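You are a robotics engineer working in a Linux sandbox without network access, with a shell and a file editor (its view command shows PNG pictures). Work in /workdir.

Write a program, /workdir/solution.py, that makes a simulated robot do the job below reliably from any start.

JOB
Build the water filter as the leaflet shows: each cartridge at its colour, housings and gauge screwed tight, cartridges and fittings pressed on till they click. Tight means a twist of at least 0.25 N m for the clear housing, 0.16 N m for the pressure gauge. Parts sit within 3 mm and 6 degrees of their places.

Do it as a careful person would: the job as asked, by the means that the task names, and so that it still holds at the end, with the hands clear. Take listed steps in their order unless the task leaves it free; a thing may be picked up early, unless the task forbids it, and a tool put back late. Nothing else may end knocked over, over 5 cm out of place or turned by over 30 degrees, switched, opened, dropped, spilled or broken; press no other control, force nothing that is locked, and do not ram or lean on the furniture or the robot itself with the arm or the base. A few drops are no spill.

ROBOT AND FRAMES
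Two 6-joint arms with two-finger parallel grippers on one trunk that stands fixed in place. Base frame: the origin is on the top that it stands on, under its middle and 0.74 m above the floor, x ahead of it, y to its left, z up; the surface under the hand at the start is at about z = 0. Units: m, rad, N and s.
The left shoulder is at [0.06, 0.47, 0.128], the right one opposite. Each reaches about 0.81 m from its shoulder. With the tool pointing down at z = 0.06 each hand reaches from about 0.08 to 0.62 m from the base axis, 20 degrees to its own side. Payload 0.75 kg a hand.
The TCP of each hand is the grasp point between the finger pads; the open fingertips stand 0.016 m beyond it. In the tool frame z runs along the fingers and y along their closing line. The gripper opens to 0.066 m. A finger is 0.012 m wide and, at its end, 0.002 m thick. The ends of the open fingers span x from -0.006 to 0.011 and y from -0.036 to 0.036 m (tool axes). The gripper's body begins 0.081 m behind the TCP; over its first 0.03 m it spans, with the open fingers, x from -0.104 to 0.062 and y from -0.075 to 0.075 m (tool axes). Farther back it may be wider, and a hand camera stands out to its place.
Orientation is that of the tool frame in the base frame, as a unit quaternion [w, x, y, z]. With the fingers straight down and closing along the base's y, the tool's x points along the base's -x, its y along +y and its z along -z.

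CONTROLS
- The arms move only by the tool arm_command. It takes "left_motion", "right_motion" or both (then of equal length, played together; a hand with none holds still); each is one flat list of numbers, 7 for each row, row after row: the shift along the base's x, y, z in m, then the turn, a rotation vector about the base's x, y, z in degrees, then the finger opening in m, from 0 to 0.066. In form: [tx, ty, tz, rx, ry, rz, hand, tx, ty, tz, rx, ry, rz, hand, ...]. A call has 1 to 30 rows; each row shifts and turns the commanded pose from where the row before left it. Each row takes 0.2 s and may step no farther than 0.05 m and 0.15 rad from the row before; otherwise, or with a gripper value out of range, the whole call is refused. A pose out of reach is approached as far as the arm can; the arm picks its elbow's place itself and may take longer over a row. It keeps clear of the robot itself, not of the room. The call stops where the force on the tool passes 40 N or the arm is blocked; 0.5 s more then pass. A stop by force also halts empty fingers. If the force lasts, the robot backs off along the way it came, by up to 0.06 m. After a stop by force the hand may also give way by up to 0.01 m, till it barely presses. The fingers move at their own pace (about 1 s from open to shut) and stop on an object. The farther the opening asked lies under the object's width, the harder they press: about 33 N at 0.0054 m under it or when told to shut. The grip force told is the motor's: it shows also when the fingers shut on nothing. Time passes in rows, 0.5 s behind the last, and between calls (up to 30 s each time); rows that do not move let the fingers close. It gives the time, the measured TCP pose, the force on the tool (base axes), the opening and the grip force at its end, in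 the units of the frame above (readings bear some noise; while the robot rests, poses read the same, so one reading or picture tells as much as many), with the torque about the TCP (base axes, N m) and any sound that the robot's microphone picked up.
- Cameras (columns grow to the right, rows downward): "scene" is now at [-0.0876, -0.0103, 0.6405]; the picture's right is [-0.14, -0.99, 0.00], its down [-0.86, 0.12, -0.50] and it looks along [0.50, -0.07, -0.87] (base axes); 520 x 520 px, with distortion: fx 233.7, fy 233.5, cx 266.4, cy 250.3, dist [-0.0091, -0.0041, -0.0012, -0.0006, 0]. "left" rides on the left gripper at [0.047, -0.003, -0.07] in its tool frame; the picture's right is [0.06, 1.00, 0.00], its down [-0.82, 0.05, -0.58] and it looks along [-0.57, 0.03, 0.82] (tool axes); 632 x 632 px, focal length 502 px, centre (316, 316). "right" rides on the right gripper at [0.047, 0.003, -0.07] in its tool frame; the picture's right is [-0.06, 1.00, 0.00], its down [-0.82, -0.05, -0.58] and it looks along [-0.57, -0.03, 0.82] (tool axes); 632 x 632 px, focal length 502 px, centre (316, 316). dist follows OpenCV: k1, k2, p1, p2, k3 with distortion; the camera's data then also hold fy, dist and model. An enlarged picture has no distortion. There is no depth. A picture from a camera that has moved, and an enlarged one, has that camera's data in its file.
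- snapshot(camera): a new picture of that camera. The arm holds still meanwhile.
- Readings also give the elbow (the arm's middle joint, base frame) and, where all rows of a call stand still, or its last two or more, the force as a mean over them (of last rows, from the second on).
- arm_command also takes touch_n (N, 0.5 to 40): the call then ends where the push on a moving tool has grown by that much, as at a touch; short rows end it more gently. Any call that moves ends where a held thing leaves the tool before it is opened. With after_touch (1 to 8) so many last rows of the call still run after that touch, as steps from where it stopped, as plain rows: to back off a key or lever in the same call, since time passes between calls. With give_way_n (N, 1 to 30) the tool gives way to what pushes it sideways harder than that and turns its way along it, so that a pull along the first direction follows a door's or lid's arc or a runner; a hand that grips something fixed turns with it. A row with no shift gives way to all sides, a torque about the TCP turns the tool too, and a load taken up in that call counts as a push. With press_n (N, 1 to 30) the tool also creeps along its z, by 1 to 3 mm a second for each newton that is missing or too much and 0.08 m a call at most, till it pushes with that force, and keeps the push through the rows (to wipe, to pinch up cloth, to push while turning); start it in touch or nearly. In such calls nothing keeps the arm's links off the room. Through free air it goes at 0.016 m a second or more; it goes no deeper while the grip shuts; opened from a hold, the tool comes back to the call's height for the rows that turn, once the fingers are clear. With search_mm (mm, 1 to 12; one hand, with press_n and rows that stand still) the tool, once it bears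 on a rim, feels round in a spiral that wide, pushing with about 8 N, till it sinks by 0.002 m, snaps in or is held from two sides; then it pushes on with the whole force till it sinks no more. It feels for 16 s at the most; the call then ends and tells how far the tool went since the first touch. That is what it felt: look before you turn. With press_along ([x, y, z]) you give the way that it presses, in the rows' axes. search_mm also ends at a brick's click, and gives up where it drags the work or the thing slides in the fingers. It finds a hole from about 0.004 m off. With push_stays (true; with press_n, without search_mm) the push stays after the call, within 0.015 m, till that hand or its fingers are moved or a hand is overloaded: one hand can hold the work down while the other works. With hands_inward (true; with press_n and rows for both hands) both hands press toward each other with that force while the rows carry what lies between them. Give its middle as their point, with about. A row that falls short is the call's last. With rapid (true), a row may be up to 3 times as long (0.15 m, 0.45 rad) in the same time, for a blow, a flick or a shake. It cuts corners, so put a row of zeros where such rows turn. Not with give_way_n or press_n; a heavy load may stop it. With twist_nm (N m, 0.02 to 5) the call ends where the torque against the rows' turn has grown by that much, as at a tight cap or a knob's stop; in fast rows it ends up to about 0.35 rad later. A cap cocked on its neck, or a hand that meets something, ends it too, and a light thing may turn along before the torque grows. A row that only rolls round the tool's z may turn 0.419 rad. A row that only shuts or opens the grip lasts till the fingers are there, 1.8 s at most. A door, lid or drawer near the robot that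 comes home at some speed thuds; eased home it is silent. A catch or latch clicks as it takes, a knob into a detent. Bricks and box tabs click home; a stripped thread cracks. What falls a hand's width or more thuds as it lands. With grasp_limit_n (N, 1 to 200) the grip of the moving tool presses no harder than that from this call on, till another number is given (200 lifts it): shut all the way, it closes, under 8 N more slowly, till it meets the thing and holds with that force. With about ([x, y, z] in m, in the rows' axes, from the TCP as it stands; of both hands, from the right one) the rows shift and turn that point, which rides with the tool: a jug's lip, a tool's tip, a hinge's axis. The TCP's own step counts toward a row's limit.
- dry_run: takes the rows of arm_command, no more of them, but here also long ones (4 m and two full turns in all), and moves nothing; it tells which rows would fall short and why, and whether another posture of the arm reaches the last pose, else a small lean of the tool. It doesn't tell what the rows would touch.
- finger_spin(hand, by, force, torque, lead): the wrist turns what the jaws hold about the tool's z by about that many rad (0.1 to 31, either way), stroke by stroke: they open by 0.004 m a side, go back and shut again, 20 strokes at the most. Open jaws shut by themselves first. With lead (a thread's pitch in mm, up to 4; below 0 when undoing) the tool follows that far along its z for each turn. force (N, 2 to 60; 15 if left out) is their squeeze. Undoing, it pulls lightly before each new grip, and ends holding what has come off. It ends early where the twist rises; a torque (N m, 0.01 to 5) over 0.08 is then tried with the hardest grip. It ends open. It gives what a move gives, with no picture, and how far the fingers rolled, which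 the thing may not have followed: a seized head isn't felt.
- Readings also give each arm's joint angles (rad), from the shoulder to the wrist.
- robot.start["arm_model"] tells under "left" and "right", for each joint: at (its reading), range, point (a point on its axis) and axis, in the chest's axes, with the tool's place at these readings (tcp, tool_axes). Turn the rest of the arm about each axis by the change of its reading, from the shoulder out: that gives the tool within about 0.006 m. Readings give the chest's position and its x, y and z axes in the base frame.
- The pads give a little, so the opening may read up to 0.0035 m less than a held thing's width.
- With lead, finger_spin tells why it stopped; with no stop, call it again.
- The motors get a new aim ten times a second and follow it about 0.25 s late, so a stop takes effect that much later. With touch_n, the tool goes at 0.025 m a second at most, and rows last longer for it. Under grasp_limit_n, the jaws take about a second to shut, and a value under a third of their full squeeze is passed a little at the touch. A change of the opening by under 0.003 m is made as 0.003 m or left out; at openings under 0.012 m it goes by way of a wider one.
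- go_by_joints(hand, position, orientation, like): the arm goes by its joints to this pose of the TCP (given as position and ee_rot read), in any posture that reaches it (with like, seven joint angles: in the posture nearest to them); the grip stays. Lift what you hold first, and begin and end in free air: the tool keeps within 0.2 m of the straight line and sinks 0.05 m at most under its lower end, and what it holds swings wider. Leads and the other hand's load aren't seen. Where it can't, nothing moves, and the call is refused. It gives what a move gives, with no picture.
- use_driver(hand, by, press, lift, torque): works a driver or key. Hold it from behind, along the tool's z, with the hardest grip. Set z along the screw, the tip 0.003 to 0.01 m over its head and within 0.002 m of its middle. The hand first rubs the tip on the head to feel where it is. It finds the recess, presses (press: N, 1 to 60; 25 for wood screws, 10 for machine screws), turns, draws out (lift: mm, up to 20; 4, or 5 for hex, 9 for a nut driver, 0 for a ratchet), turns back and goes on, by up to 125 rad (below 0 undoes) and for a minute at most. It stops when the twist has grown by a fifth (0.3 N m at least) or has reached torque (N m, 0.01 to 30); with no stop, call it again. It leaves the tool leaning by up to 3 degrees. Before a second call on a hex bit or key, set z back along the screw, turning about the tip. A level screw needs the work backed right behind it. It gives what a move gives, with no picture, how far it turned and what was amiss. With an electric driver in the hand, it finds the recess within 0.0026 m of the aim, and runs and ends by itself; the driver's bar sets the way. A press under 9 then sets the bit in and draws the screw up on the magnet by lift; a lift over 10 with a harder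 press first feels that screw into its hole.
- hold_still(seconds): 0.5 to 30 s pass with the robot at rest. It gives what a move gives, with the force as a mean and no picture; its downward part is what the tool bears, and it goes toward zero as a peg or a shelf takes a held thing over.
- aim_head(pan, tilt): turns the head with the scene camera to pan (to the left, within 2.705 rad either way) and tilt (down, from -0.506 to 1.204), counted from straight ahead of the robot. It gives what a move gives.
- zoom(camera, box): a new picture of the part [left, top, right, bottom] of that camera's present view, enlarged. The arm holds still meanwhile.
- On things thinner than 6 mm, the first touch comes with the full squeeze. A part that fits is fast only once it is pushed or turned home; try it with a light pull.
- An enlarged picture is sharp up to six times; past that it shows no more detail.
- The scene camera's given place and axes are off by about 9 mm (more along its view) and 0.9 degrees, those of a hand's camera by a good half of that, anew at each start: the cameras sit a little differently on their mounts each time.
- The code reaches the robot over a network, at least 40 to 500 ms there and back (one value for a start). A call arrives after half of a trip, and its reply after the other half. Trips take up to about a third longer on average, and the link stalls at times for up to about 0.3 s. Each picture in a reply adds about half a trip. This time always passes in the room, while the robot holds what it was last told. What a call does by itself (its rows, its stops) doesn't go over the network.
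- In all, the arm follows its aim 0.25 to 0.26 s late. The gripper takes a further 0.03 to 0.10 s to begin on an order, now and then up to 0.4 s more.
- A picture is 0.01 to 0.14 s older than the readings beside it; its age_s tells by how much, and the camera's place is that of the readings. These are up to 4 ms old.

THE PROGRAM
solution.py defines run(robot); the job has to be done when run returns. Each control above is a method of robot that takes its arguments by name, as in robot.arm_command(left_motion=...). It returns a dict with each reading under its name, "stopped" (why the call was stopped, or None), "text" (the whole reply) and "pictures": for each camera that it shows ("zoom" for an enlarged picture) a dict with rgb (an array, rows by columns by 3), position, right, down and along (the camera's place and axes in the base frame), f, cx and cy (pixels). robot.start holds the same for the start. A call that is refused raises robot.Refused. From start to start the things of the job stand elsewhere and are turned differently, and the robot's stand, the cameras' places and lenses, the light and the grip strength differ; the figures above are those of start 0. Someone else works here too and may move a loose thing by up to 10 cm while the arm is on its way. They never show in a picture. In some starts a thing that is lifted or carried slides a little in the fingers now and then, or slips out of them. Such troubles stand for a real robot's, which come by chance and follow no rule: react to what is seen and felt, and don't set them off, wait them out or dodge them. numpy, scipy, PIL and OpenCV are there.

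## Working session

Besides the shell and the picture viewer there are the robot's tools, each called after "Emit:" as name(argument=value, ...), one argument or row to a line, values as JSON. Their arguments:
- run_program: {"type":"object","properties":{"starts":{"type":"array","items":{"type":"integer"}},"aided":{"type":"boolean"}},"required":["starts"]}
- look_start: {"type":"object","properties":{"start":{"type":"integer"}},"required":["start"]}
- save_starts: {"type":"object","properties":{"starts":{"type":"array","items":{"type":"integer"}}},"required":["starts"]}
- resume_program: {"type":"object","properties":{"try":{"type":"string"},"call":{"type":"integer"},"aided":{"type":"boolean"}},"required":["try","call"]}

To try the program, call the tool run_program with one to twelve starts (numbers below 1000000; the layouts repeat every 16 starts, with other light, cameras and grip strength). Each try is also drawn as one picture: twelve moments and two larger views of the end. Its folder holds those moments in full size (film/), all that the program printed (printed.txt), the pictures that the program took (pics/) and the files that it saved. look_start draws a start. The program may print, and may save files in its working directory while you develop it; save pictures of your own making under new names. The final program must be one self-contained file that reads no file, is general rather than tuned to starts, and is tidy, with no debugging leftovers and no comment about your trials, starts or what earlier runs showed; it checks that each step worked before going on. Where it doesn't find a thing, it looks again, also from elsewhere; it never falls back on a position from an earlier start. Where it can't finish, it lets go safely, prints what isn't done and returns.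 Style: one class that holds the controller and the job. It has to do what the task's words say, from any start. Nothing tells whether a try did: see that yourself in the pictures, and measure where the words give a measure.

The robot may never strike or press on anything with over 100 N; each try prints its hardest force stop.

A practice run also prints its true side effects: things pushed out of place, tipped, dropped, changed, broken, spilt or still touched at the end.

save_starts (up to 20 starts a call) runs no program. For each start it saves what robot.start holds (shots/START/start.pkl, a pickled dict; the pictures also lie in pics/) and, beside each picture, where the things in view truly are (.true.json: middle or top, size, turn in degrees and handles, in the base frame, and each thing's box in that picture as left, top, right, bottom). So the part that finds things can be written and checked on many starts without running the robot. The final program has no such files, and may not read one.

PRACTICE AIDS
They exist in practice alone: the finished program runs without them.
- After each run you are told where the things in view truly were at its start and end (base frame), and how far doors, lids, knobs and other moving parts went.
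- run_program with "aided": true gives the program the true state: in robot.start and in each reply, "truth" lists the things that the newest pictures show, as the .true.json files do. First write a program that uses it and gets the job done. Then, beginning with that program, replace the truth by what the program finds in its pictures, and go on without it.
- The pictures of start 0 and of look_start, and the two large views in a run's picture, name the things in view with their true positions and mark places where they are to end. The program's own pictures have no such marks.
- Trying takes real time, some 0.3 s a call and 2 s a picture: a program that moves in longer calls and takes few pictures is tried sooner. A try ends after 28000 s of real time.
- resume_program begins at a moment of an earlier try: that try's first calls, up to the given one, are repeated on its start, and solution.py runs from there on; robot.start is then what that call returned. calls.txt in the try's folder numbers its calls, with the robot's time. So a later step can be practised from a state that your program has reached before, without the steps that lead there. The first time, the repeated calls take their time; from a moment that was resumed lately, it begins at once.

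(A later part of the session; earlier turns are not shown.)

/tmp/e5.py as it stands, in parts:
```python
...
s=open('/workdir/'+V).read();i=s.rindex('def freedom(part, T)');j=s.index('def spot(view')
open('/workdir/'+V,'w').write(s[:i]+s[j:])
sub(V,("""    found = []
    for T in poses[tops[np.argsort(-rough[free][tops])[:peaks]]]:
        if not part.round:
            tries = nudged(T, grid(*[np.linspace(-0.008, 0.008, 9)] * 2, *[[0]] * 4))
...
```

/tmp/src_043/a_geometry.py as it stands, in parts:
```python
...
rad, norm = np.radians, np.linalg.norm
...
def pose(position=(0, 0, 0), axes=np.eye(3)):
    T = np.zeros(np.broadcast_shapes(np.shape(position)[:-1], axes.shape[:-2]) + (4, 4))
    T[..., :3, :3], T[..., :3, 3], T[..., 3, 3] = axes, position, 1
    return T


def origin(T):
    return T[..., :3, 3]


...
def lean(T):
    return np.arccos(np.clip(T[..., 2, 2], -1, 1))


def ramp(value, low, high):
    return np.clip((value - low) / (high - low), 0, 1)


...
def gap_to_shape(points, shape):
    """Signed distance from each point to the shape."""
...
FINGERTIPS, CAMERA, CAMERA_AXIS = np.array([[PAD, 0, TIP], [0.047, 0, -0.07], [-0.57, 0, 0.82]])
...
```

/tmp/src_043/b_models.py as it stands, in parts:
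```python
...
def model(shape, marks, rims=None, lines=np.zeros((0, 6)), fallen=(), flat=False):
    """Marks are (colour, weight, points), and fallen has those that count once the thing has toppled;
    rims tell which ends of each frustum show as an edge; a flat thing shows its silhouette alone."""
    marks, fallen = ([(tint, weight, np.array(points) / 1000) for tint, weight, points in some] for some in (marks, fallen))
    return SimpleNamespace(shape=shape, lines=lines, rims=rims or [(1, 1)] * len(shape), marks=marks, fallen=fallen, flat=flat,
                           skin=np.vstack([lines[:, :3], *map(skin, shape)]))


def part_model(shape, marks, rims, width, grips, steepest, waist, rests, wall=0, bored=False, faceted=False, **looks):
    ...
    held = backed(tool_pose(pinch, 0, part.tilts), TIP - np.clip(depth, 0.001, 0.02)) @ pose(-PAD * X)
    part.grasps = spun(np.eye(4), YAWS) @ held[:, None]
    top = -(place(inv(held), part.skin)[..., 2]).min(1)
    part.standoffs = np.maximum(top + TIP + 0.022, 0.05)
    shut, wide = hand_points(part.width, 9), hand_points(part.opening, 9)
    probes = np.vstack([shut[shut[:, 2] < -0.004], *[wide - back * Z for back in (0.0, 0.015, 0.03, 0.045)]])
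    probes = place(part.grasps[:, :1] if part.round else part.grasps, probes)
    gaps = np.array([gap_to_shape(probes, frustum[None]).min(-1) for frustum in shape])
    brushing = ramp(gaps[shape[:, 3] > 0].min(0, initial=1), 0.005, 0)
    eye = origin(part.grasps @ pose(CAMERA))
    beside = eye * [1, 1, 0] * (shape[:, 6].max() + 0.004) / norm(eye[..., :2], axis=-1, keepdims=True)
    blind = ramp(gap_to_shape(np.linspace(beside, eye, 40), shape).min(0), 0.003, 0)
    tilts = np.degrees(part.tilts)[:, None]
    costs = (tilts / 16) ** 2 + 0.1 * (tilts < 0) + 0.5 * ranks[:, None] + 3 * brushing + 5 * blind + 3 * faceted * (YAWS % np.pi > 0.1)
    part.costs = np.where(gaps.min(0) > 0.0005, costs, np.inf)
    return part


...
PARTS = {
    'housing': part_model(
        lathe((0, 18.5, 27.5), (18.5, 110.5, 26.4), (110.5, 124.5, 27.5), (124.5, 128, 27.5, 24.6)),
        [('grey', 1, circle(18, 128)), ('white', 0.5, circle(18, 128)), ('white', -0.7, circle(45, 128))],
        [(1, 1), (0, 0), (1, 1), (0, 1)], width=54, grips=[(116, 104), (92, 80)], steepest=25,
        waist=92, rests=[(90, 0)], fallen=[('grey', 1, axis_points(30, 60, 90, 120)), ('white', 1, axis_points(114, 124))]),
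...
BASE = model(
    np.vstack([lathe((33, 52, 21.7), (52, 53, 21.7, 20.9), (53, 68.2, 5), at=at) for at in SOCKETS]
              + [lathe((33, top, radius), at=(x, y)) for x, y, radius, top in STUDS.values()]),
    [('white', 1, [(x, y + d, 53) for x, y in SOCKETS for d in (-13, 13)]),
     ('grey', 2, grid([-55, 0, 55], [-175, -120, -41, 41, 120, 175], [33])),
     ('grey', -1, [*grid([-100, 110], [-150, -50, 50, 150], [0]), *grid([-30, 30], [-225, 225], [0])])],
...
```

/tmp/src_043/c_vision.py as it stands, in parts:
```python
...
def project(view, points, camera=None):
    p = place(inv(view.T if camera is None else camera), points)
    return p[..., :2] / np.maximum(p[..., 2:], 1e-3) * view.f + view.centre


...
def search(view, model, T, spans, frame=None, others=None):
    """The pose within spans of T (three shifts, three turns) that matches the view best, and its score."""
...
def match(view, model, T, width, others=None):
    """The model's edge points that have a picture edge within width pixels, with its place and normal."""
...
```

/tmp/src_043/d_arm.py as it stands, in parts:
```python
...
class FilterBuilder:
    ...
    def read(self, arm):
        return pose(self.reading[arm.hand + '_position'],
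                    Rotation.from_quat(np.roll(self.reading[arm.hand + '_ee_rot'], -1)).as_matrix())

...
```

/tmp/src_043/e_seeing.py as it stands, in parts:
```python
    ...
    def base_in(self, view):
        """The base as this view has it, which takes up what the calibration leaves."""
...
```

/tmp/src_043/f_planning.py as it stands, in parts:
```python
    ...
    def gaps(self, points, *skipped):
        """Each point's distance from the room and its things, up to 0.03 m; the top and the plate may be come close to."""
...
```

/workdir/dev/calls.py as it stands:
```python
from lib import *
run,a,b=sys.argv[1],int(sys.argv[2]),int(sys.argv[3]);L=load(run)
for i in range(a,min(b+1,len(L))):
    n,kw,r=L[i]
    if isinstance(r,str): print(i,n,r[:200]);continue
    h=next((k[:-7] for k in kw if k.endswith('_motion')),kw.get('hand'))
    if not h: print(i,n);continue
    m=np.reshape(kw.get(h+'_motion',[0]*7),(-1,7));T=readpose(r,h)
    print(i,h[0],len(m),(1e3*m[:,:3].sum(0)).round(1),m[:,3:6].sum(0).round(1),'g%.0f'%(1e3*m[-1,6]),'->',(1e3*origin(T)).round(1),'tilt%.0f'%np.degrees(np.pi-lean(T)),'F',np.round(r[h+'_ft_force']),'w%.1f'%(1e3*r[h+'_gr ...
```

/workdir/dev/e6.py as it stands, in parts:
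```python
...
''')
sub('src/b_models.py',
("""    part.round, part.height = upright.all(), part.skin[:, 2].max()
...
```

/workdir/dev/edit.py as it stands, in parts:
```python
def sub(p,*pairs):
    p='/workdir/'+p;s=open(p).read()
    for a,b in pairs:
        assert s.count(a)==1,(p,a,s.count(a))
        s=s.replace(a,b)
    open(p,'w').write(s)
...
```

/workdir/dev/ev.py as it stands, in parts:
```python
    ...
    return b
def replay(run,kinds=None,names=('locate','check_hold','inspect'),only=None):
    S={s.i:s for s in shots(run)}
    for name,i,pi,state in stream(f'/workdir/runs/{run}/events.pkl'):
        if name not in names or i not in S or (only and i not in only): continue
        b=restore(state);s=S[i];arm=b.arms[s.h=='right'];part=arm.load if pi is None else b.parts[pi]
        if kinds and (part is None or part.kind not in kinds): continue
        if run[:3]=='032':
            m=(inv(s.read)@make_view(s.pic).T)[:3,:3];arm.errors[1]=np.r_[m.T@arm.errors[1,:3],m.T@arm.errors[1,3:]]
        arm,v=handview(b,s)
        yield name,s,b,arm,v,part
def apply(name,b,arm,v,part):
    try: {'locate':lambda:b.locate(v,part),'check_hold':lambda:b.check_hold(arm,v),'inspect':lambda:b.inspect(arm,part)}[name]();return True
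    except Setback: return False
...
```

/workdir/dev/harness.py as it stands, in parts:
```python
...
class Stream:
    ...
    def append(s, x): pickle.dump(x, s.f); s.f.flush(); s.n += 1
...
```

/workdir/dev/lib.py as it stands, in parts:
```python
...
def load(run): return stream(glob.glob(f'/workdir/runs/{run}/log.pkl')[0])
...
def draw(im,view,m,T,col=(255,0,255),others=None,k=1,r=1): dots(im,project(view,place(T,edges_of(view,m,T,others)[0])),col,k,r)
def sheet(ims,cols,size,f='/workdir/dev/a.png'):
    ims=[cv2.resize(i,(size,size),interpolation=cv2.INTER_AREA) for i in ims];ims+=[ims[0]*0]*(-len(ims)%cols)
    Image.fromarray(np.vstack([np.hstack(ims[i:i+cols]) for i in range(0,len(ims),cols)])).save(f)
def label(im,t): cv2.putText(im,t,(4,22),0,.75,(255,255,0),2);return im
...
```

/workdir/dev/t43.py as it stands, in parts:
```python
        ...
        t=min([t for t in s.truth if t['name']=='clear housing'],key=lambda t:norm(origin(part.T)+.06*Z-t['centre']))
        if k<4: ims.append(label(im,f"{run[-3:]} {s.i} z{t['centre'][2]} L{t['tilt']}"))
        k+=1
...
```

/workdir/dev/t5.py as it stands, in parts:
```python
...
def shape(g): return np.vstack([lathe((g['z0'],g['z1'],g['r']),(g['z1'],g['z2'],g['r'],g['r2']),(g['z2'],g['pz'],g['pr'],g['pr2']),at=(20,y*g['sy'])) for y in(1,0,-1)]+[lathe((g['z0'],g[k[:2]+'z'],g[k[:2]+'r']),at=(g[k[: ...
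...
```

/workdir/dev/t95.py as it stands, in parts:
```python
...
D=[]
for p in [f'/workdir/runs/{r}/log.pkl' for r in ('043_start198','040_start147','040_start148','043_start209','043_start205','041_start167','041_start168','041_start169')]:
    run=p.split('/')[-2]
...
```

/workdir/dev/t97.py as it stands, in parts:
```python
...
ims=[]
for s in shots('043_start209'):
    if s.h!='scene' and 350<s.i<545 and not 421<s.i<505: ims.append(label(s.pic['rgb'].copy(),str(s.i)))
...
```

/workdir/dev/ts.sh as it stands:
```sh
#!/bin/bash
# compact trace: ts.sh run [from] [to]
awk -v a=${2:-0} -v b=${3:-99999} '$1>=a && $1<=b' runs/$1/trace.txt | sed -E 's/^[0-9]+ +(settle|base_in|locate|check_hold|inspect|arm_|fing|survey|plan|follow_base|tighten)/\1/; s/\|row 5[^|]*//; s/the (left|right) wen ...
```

View /workdir/dev/a.png

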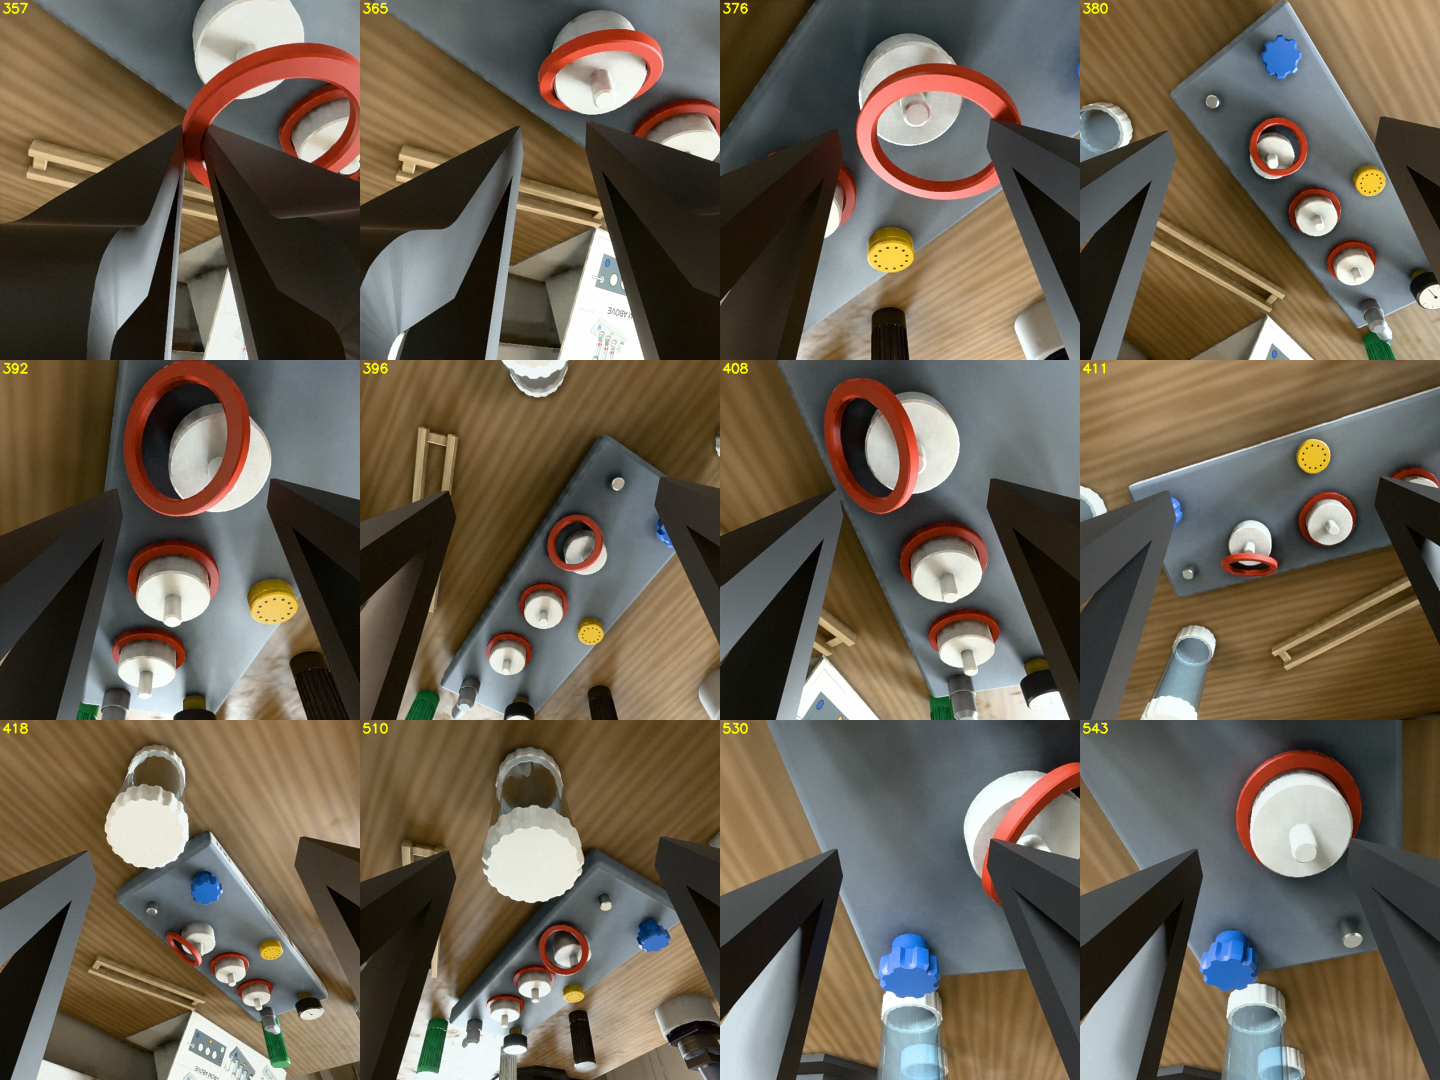

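```bash
cd /workdir/dev; cat > t98.py <<'E'
from lib import *
rows=[]
for p in sorted(glob.glob('/workdir/runs/04[013]_*/trace.txt')+glob.glob('/workdir/runs/03[79]_*/trace.txt')):
    run=p.split('/')[-2];txt=open(p).read()
    for blk in re.split(r'\n(?=\d+ == )',txt):
        if not re.match(r'\d+ == ring',blk): continue
        S=re.findall(r'(\d+)   settle \[(.*?)\]',blk);I=re.findall(r'(\d+)   inspect rel\[(.*?)\].*?lean(\d+)',blk);P=re.search(r'plan (\w+) ring.*tilt(\d+)',blk)
        if not I or len(S)<2: continue
        rows.append((run,P and (P.group(1)[0],int(P.group(2))),int(S[-1][0]),[np.array(s[1].split(),float) for s in S],np.array(I[0][1].split(),float),int(I[0][2]),int(I[0][0])))
pickle.dump(rows,open('rings.pkl','wb'))
pl=[r for r in rows if r[1]];st=[r for r in rows if not r[1]]
print(len(pl),'placed; askew',np.mean([r[5]>4 for r in pl]).round(2),'| strokes',len(st),'ok',np.mean([r[5]<=4 for r in st]).round(2))
for t in (0,8,16,24,32):
    x=[r for r in pl if r[1][1]==t]
    if x: print('tilt',t,len(x),'askew',np.mean([r[5]>4 for r in x]).round(2))
for lo,hi in((-9,.5),(.5,1.2),(1.2,2),(2,2.8),(2.8,9)):
    x=[r for r in pl if lo<=r[3][-1][2]<hi];print('zerr',lo,hi,len(x),np.mean([r[5]>4 for r in x]).round(2))
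for lo,hi in((0,.4),(.4,.7),(.7,1),(1,1.4),(1.4,9)):
    x=[r for r in pl if lo<=norm(r[3][-1][:2])<hi];print('xyerr',lo,hi,len(x),np.mean([r[5]>4 for r in x]).round(2))
print(sorted(r[5] for r in pl if r[5]>4))
for a,b in zip(rows,rows[1:]):
    if not b[1] and a[0]==b[0]: print(a[0][1:3],a[0][-3:],b[2],'L%d'%a[5],'->',b[5],'z%.0f'%b[3][-1][2],end=' | ')
E
python t98.py
```

```text
87 placed; askew 0.64 | strokes 63 ok 0.89
tilt 0 39 askew 0.56
tilt 8 30 askew 0.67
tilt 16 12 askew 0.67
tilt 24 6 askew 1.0
zerr -9 0.5 17 0.41
zerr 0.5 1.2 13 0.46
zerr 1.2 2 25 0.52
zerr 2 2.8 20 0.9
zerr 2.8 9 12 1.0
xyerr 0 0.4 15 0.13
xyerr 0.4 0.7 17 0.47
xyerr 0.7 1 10 0.5
xyerr 1 1.4 26 0.88
xyerr 1.4 9 19 0.95
[8, 10, 12, 12, 14, 14, 14, 14, 14, 14, 15, 15, 15, 15, 15, 15, 15, 16, 16, 16, 16, 16, 17, 17, 17, 17, 18, 18, 18, 19, 19, 19, 19, 19, 19, 19, 20, 20, 20, 20, 20, 21, 21, 22, 22, 22, 23, 23, 23, 23, 24, 26, 28, 29, 29, 31]
37 113 310 L14 -> 0 z-1 | 37 113 352 L16 -> 0 z-1 | 37 113 397 L29 -> 0 z1 | 37 114 325 L15 -> 0 z-1 | 37 114 403 L14 -> 0 z0 | 37 115 331 L15 -> 0 z-0 | 37 115 379 L19 -> 0 z-1 | 37 115 419 L24 -> 0 z1 | 37 116 313 L17 -> 0 z-1 | 37 116 364 L18 -> 0 z-1 | 37 116 402 L21 -> 0 z-0 | 37 121 308 L15 -> 0 z-1 | 37 121 355 L17 -> 0 z-0 | 37 121 395 L8 -> 0 z1 | 37 122 340 L12 -> 0 z1 | 37 122 378 L14 -> 0 z-1 | 37 125 331 L20 -> 0 z-0 | 37 125 377 L12 -> 0 z1 | 37 125 419 L29 -> 0 z2 | 39 128 319 L19 -> 30 z3 | 39 128 333 L30 -> 19 z13 | 39 128 346 L19 -> 0 z-1 | 39 128 389 L15 -> 0 z-0 | 39 128 432 L23 -> 0 z-1 | 39 134 342 L22 -> 0 z2 | 39 142 309 L15 -> 15 z5 | 39 142 322 L15 -> 0 z-0 | 39 142 358 L15 -> 0 z-0 | 39 142 396 L14 -> 0 z1 | 39 145 308 L10 -> 0 z-1 | 39 145 377 L21 -> 0 z-0 | 40 148 748 L20 -> 0 z-1 | 41 162 449 L20 -> 11 z4 | 41 162 462 L11 ->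 0 z-1 | 41 162 505 L17 -> 0 z2 | 41 162 548 L19 -> 0 z-1 | 41 163 464 L19 -> 0 z-1 | 41 164 429 L22 -> 0 z1 | 41 164 475 L28 -> 0 z-0 | 41 167 410 L23 -> 0 z-1 | 41 167 480 L20 -> 0 z1 | 41 168 646 L20 -> 0 z1 | 41 169 450 L16 -> 0 z-1 | 41 169 491 L26 -> 0 z2 | 41 170 521 L16 -> 0 z1 | 41 170 566 L18 -> 0 z0 | 41 170 606 L18 -> 0 z-1 | 43 198 362 L16 -> 0 z2 | 43 203 352 L17 -> 0 z0 | 43 203 390 L31 -> 0 z1 | 43 204 287 L19 -> 0 z0 | 43 204 328 L14 -> 0 z-1 | 43 205 369 L23 -> 0 z1 | 43 205 435 L23 -> 0 z2 | 43 206 329 L16 -> 0 z-2 | 43 207 334 L15 -> 0 z-1 | 43 208 354 L14 -> 0 z-1 | 43 208 398 L19 -> 0 z0 | 43 208 441 L19 -> 0 z-0 | 43 209 372 L22 -> 28 z14 | 43 209 388 L28 -> 26 z13 | 43 209 526 L26 -> 28 z30 | 43 209 539 L28 -> 0 z14 | 
```

```bash
cd /workdir/dev; python - <<'E'
from lib import *
rows=[r for r in pickle.load(open('rings.pkl','rb')) if r[1]]
for r in sorted(rows,key=lambda r:norm(r[3][-1][:2])):
    print('%.1f z%.1f (%.1f z%.1f) t%d L%d'%(norm(r[3][-1][:2]),r[3][-1][2],norm(r[3][-2][:2]),r[3][-2][2],r[1][1],r[5]),end=' | ')
E
```

```text
0.1 z1.6 (0.1 z-0.5) t0 L0 | 0.1 z-0.3 (0.6 z1.5) t8 L0 | 0.1 z1.2 (0.0 z-0.4) t0 L0 | 0.1 z1.9 (0.1 z-0.1) t8 L0 | 0.1 z1.6 (0.5 z1.0) t0 L0 | 0.2 z1.3 (0.7 z-0.4) t0 L0 | 0.3 z0.7 (0.8 z-0.5) t8 L15 | 0.3 z0.4 (0.6 z0.9) t8 L20 | 0.3 z0.8 (0.2 z-0.7) t0 L0 | 0.3 z-0.6 (0.1 z-1.3) t16 L0 | 0.3 z1.0 (0.8 z0.7) t0 L0 | 0.3 z1.7 (0.2 z-1.3) t8 L0 | 0.3 z-0.8 (0.3 z-4.8) t8 L0 | 0.4 z-0.3 (0.5 z-1.0) t0 L0 | 0.4 z0.5 (0.2 z-0.2) t0 L0 | 0.4 z2.5 (0.8 z-1.2) t16 L23 | 0.4 z0.1 (0.4 z-1.1) t0 L0 | 0.4 z2.1 (0.2 z-0.6) t16 L0 | 0.5 z0.5 (0.5 z-0.0) t0 L10 | 0.5 z0.5 (0.5 z0.1) t8 L0 | 0.5 z0.8 (0.9 z-0.9) t16 L0 | 0.5 z2.5 (0.5 z-0.8) t0 L14 | 0.5 z0.6 (0.4 z-1.3) t0 L0 | 0.5 z0.1 (0.5 z-0.4) t0 L0 | 0.5 z-0.3 (0.5 z0.0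) t0 L0 | 0.5 z-0.5 (0.6 z-0.9) t8 L19 | 0.5 z1.5 (0.7 z-1.0) t16 L8 | 0.6 z-0.5 (0.5 z-0.4) t8 L0 | 0.6 z1.7 (0.7 z-0.6) t0 L15 | 0.6 z2.2 (0.2 z-0.4) t0 L14 | 0.6 z-0.2 (0.7 z0.9) t0 L15 | 0.6 z1.3 (0.3 z-0.0) t0 L0 | 0.7 z1.2 (0.6 z-1.8) t16 L0 | 0.7 z1.4 (0.9 z-0.9) t0 L0 | 0.7 z0.2 (0.8 z-0.4) t8 L0 | 0.7 z-0.2 (0.2 z-0.5) t8 L0 | 0.8 z1.5 (0.2 z0.1) t8 L0 | 0.8 z2.4 (1.1 z0.8) t0 L12 | 0.8 z2.0 (0.5 z-1.0) t0 L15 | 0.8 z2.4 (0.9 z-0.4) t0 L16 | 0.9 z2.1 (0.3 z0.8) t8 L14 | 0.9 z-0.1 (0.4 z0.2) t8 L19 | 1.0 z2.7 (0.3 z-0.7) t8 L20 | 1.1 z1.4 (0.5 z0.3) t0 L15 | 1.1 z2.0 (0.3 z0.6) t8 L16 | 1.1 z1.0 (1.0 z-0.6) t8 L12 | 1.1 z1.7 (0.6 z-1.3) t0 L15 | 1.1 z0.3 (0.1 z0.6) t0 L17 | 1.1 z0.6 (0.6 z0.4) t8 L0 | 1.1 z2.4 (0.8 z1.7) t8 L19 | 1.1 z2.9 (0.6 z0.3) t8 L17 | 1.2 z1.6 (0.9 z-1.4) t0 L0 | 1.2 z2.1 (0.8 z-0.3) t8 L15 | 1.2 z1.3 (0.7 z1.0) t0 L0 | 1.2 z1.7 (0.7 z-0.3) t0 L16 | 1.2 z2.4 (0.6 z-1.1) t0 L20 | 1.3 z1.1 (1.2 z-2.9) t0 L23 | 1.3 z1.6 (0.4 z-0.3) t0 L14 | 1.3 z2.4 (0.4 z1.5) t8 L14 | 1.3 z2.5 (0.3 z1.5) t8 L18 | 1.3 z1.3 (0.4 z-1.2) t8 L17 | 1.3 z3.2 (0.1 z0.3) t16 L22 | 1.3 z3.2 (0.4 z-0.9) t8 L16 | 1.3 z0.9 (0.7 z0.5) t0 L16 | 1.3 z0.4 (0.6 z-1.0) t0 L22 | 1.3 z2.9 (0.4 z-1.0) t16 L19 | 1.4 z2.9 (0.6 z-0.1) t8 L19 | 1.4 z3.2 (0.3 z0.8) t0 L20 | 1.4 z0.1 (0.9 z1.2) t8 L23 | 1.5 z2.4 (0.6 z-0.2) t0 L0 | 1.5 z1.2 (0.8 z-0.4) t0 L14 | 1.5 z1.3 (0.7 z-0.4) t0 L18 | 1.5 z2.4 (0.1 z0.4) t0 L18 | 1.7 z1.4 (0.1 z-0.5) t24 L21 | 1.7 z1.6 (0.5 z-1.1) t8 L22 | 1.7 z2.1 (0.6 z1.0) t16 L21 | 1.8 z1.6 (0.3 z-0.1) t8 L19 | 1.8 z2.7 (0.5 z0.1) t16 L20 | 1.8 z1.3 (0.7 z0.3) t0 L19 | 2.1 z0.9 (0.8 z-0.4) t8 L17 | 2.5 z3.1 (0.4 z-0.1) t24 L23 | 2.5 z2.6 (0.6 z-0.6) t16 L24 | 2.6 z2.9 (0.5 z0.4) t24 L28 | 2.6 z2.9 (0.4 z0.1) t24 L26 | 3.0 z3.0 (0.9 z-0.9) t24 L29 | 3.4 z3.0 (0.6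 z-0.6) t24 L31 | 4.5 z4.0 (0.5 z-0.0) t16 L29 | 
```

```bash
cd /workdir; for r in runs/03[679]_* runs/04[13]_*; do awk -v r=${r#runs/} '/== /{f=($3=="spout")} f&&/went/{sub(/.*went/,""); print r, $0}' $r/trace.txt; done | cut -c1-70; cd dev; cat > t99.py <<'E'
from ev import *
ims=[]
for run in ('043_start209','043_start203','043_start205'):
  for name,s,b,arm,v,part in replay(run,['spout'],('check_hold',)):
    ok=apply(name,b,arm,v,part);im=v.rgb.copy();k=2
    px=project(v,origin(part.T)[None])[0].astype(int);im=cv2.resize(im,None,fx=k,fy=k,interpolation=cv2.INTER_CUBIC)
    draw(im,v,part.model.core,part.T,k=k,r=1);B=b.base_in(v);draw(im,v,BASE,B,(0,255,255),k=k,r=1)
    x,y=px*k;y=max(y,200);ims.append(label(im[y-200:y+200,x-200:x+200].copy(),f'{run[-3:]} {s.i}'))
sheet(ims[:20],5,320)
E
python t99.py
```

```text
037_start115 : [0.0002, -0.0059, -0.0112]|row 12 (right hand): it sank
039_start143 : [0.0047, -0.0071, -0.0021]
039_start143 : [0.0054, -0.0101, -0.0019]
039_start143 : [0.0024, -0.0097, -0.0014]
041_start162 : [-0.0052, 0.0083, -0.0004]
041_start162 : [0.0011, 0.0009, -0.0119]|row 12 (right hand): it sank 
041_start164 : [0.0023, -0.0098, -0.0009]
041_start164 : [-0.0002, -0.0001, -0.013]|row 12 (right hand): it sank
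041_start169 : [-0.001, -0.0012, -0.0124]|row 12 (right hand): it sank
043_start203 : [-0.0006, -0.0015, -0.0014]
043_start205 : [-0.0021, -0.0024, -0.0137]|row 12 (right hand): it san
043_start209 : [0.0009, 0.0024, -0.0015]
043_start209 : [0.0046, -0.0086, -0.0007]
043_start209 : [0.0056, -0.0119, -0.0011]
043_start209 : [-0.0012, -0.001, -0.0118]|row 12 (right hand): it sankawk: fatal: cannot open file `runs/037_start118/trace.txt' for reading: No such file or directory
awk: fatal: cannot open file `runs/037_start127/trace.txt' for reading: No such file or directory
```

View /workdir/dev/a.png

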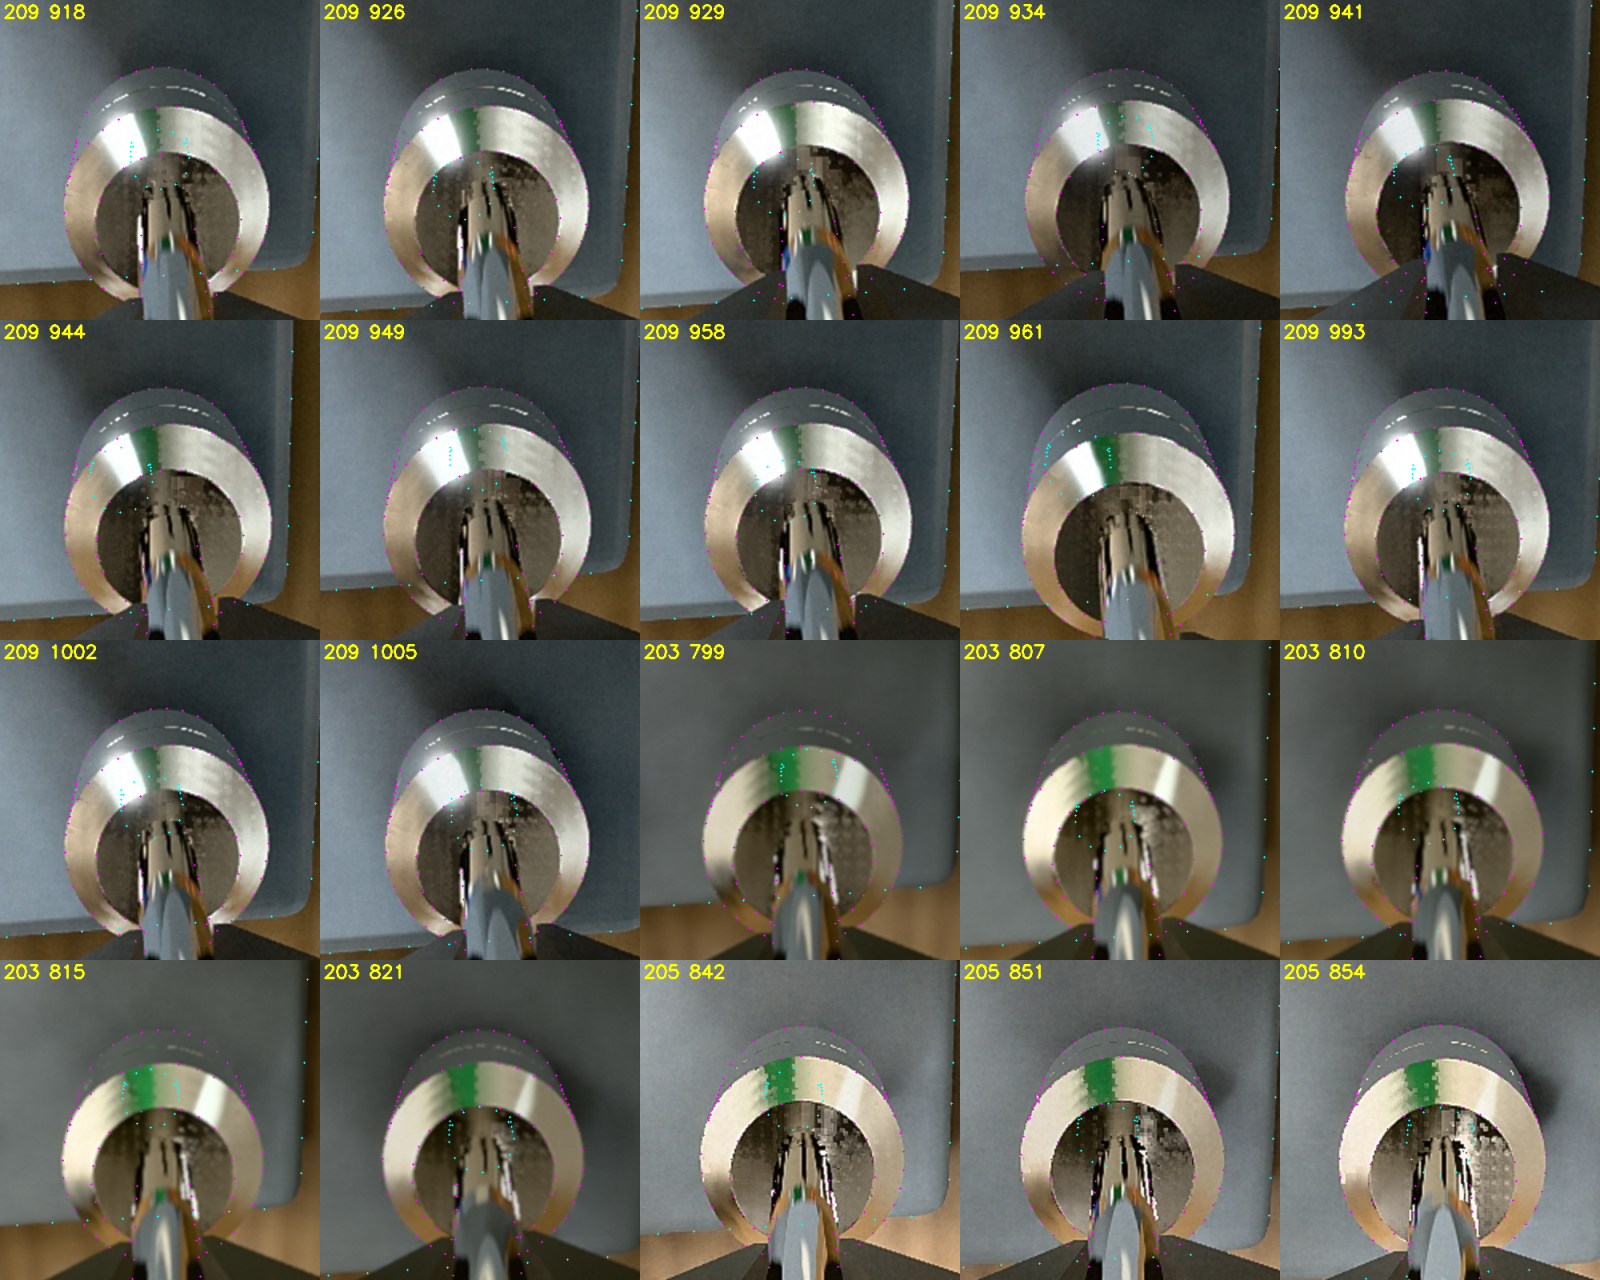

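```bash
cd /workdir/dev; cat > e8.py <<'E'
from edit import *
sub('src/b_models.py',
 ("""    brushing = ramp(gaps[shape[:, 3] > 0].min(0, initial=1), 0.005, 0)
    eye = origin(part.grasps @ pose(CAMERA))
    beside = eye * [1, 1, 0] * (shape[:, 6].max() + 0.004) / norm(eye[..., :2], axis=-1, keepdims=True)
    blind = ramp(gap_to_shape(np.linspace(beside, eye, 40), shape).min(0), 0.003, 0)
""","""    brushing = ramp(gaps[~upright].min(0, initial=1), 0.005, 0)
    eye = origin(part.grasps @ pose(CAMERA))
    beside = eye * [1, 1, 0] * (shape[:, 6].max() + 0.004) / norm(eye[..., :2], axis=-1, keepdims=True)
    blind = ramp(gap_to_shape(np.linspace(beside, eye, 40), shape).min(0), 0.003, 0)
    blind += 4 * ramp(gap_to_shape(eye, shape), 0.045, 0.03) * (not part.round)
"""))
E
python - <<'E'
from lib import *
np.set_printoptions(precision=1,linewidth=200)
for k in('spout','elbow'):
    m=PARTS[k];eye=origin(m.grasps@pose(CAMERA));print(k,m.shape[:,3]>0,m.shape[:,[0,1,3,4]].any(1))
    for i in range(3):
        print(np.degrees(m.tilts[i]),m.costs[i]);print((1e3*gap_to_shape(eye[i],m.shape)).round().astype(int))
        print((1e3*gap_to_shape(np.linspace(0*eye[i],eye[i],60),m.shape[m.shape[:,3]>0]).min(0)).round().astype(int))
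E
```

```text
spout [False False False  True  True  True  True  True  True  True  True  True  True] [False False False  True  True  True  True  True  True  True  True  True  True]
0.0 [1.1 inf inf inf inf inf inf inf inf inf inf inf 5.9 inf inf inf inf inf inf inf inf inf inf inf]
[56 56 55 54 53 52 49 45 40 34 27 21 18 21 27 34 40 45 49 52 53 54 55 56]
[26 26 26 26 26 26 26 26 26 22 15  6 -2  6 15 22 26 26 26 26 26 26 26 26]
8.0 [1.9 2.7 inf inf inf inf inf inf inf inf inf inf 6.9 inf inf inf inf inf inf inf inf inf inf 2.7]
[60 60 60 60 59 57 55 51 45 37 27 18 14 18 27 37 45 51 55 57 59 60 60 60]
[33 33 33 33 33 33 33 33 33 29 20  8 -1  8 20 29 33 33 33 33 33 33 33 33]
-8.0 [1.5 inf inf inf inf inf inf inf inf inf inf 2.7 6.6 2.7 inf inf inf inf inf inf inf inf inf inf]
[51 51 51 50 49 47 45 42 37 33 29 25 24 25 29 33 37 42 45 47 49 50 51 51]
[19 19 19 18 18 18 18 18 18 15 10  3 -3  3 10 15 18 18 18 18 18 18 19 19]
elbow [False False False  True  True] [False False False  True  True]
0.0 [0.  4.8 inf inf inf inf inf inf inf inf inf 9.  5.  9.  inf inf inf inf inf inf inf inf inf 4.8]
[66 66 66 66 66 66 66 66 66 64 62 60 60 60 62 64 66 66 66 66 66 66 66 66]
[12 12 11 10  9  8  6  3  1  0 -3 -5 -8 -5 -3  0  1  3  6  8  9 10 11 12]
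8.0 [0.2 3.4 5.1 5.7 inf inf inf inf inf inf inf 9.3 5.2 9.3 inf inf inf inf inf inf inf 5.7 5.1 3.4]
[68 68 68 68 68 68 68 68 67 64 61 59 59 59 61 64 67 68 68 68 68 68 68 68]
[13 13 13 12 11  9  7  5  4  2 -1 -4 -8 -4 -1  2  4  5  7  9 11 12 13 13]
-8.0 [0.3 inf inf inf inf inf inf inf inf 5.9 6.9 8.3 5.3 8.3 6.9 5.9 inf inf inf inf inf inf inf inf]
[66 66 66 66 66 66 66 66 66 66 65 64 63 64 65 66 66 66 66 66 66 66 66 66]
[10 10  9  9  8  7  5  3  0 -1 -3 -4 -4 -4 -3 -1  0  3  5  7  8  9  9 10]
```

```bash
cd /workdir/dev; python e8.py; cd ..; dev/ts.sh 043_start207 446 558 | cut -c1-420; cd dev; python calls.py 043_start207 481 558 | grep -B1 "press_n': 30\|p30\|30 " | cut -c1-150 | head -30; cat t83.py | head -30
```

```text
446 examine [ 0.38 -0.45] ['spout at[390.6 -440.4 68.8] L0'] plan left black cartridge at [0.24 0.23] tilt8 c0.3 loc at[244.0 231.3 44.9] L0 q0.77 s[-0.5 -0.2 0.3] hold at[379.9 0.5 113.5] L2 w0.0343 q0.69 B[-1.0 0.2 -0.0] q0.93 s[-0.9 -0.2 2.1] hold at[384.0 -0.8 111.8] L0 w0.0343 q0.64 went[0.0, 0.0006, -0.0087]|it sank and bears again, or is held from two sides hold at[384.1 -0.1 102.8] L1 w0.0343 q0.62 B[-0.8 0.3
480 == black cartridge t1124 F[-1.2 0.5 0.0] q0.82 s[-0.8 -0.6 0.3] B[-1.0 0.1 -0.2] q0.65 inspect rel[0.1 -0.1 5.3] at[384.0 0.5 102.3] L0 q0.79 
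494 == black cartridge t1152 F[-1.2 0.5 0.0] q0.82 s[0.2 0.5 0.2] B[-0.9 0.5 -0.1] q0.68 inspect rel[0.5 -0.6 4.7] at[384.2 0.1 101.7] L0 q0.77 
507 == black cartridge t1181 F[-1.2 0.5 0.0] q0.82 s[-0.6 0.8 0.4] B[-0.8 0.6 -0.2] q0.65 inspect rel[0.1 -0.1 5.2] at[383.9 0.5 102.2] L0 q0.79 
520 == black cartridge t1208 F[-1.2 0.5 0.0] q0.82 s[-0.2 1.4 -0.8] B[-0.9 0.6 -0.2] q0.69 inspect rel[0.4 -0.5 4.7] at[384.2 0.2 101.7] L0 q0.76 
532 == black cartridge t1236 F[-1.2 0.5 0.0] q0.82 s[-0.2 0.1 -0.2] B[-0.8 0.3 -0.0] q0.68 inspect rel[0.0 -0.0 5.4] at[383.8 0.6 102.4] L0 q0.76 
545 == black cartridge t1263 F[-1.2 0.5 0.0] q0.82 s[-0.2 0.4 0.2] snap B[-0.9 0.3 -0.1] q0.70 inspect rel[0.0 -0.1 0.6] at[383.8 0.5 97.6] L0 q0.76 
558 == green cartridge t1290 
486 l 3 [ 1.2 -0.  -2.8] [ 0.  -0.3  0. ] g4 -> [382.   -1.6 165.6] tilt17 F [ 1. -0.  1.] w3.5  
487 l 12 [0. 0. 0.] [0. 0. 0.] g4 -> [385.5  -6.7 163.7] tilt21 F [-2.  3. 32.] w3.5 {'press_n': 30, 'press_along': [0, 0, -1]} 
--
500 l 3 [ 1.5  0.2 -2.3] [ 0.1 -0.4  0. ] g4 -> [382.9  -0.6 165.3] tilt16 F [-0.  1.  2.] w3.9  
501 l 12 [0. 0. 0.] [0. 0. 0.] g4 -> [386.6  -6.1 163.7] tilt21 F [-1.  2. 32.] w4.3 {'press_n': 30, 'press_along': [0, 0, -1]} 
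--
512 l 6 [  1.8  -2.5 -15.9] [0.6 0.3 0.2] g4 -> [382.6  -0.7 164.8] tilt16 F [2. 0. 1.] w3.9  
513 l 12 [0. 0. 0.] [0. 0. 0.] g4 -> [385.9  -6.1 163.7] tilt21 F [-1.  2. 33.] w3.9 {'press_n': 30, 'press_along': [0, 0, -1]} 
--
525 l 5 [  1.8  -3.  -13.2] [0.2 0.1 0.1] g4 -> [382.5   0.2 164.2] tilt16 F [-3.  5. -2.] w3.9  
526 l 12 [0. 0. 0.] [0. 0. 0.] g4 -> [386.3  -5.9 163.9] tilt21 F [-2.  4. 32.] w3.9 {'press_n': 30, 'press_along': [0, 0, -1]} 
--
529 l 4 [-5.  13.1 33.2] [0.6 0.1 0.6] g4 -> [374.1  12.3 212.9] tilt16 F [ 0. -1. -2.] w3.9  
530 l 1 [0. 0. 0.] [0. 0. 0.] g60 -> [374.9  13.  216.5] tilt16 F [ 0.  1. -1.] w60.5  
--
538 l 3 [ 1.4 -1.8  0.6] [-0.5 -0.4 -0. ] g4 -> [382.8  -1.4 164.3] tilt17 F [-2.  2.  2.] w5.1  
539 l 12 [0. 0. 0.] [0. 0. 0.] g4 -> [385.6  -5.8 164.5] tilt21 F [-3.  6. 33.] w5.1 {'press_n': 30, 'press_along': [0, 0, -1]} 
--
551 l 3 [ 0.4 -0.6 -3.5] [-0.1 -0.1 -0. ] g4 -> [382.4  -0.6 165.4] tilt17 F [-0. -0.  2.] w4.7  
552 l 12 [0. 0. 0.] [0. 0. 0.] g4 -> [385.3  -5.8 163.3] tilt22 F [-2.  1. 32.] w4.7 {'press_n': 30, 'press_along': [0, 0, -1]} 
from lib import *
for run in sorted(glob.glob('/workdir/runs/04[1-9]_*'))+sorted(glob.glob('/workdir/runs/039_*')):
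    run=run.split('/')[-1];L=load(run);st={};out=[]
    kind={int(l.split()[0]):l.split()[2][:2] for l in open(f'/workdir/runs/{run}/trace.txt') if ' == ' in l};k=''
    for i,(n,kw,r) in enumerate(L):
        if isinstance(r,str): continue
        if kw.get('press_n',0)>20:
            h='left' if 'left_motion' in kw else 'right';a,b=readpose(st,h),readpose(r,h)
            snap='snap' in r['text'] or 'click' in r['text'].partition('heard')[2]
            if k in('wh','bl','gr') and (r[h+'_grip_width']<.01 or r[h+'_grip_width']>.032): out.append(f"{k}{'P' if r[h+'_grip_width']<.01 else 'G'}{'+' if snap else '-'}{r[h+'_ft_force'][2]:.0f}/t{np.degrees(np.pi-lean(b)):.0f}/d{1e3*(a[2,3]-b[2,3]):.0f},{1e3*norm((a-b)[:2,3]):.0f}")
        st.update(r);k=kind.get(i,k)
    print(run[-3:],*out)
```

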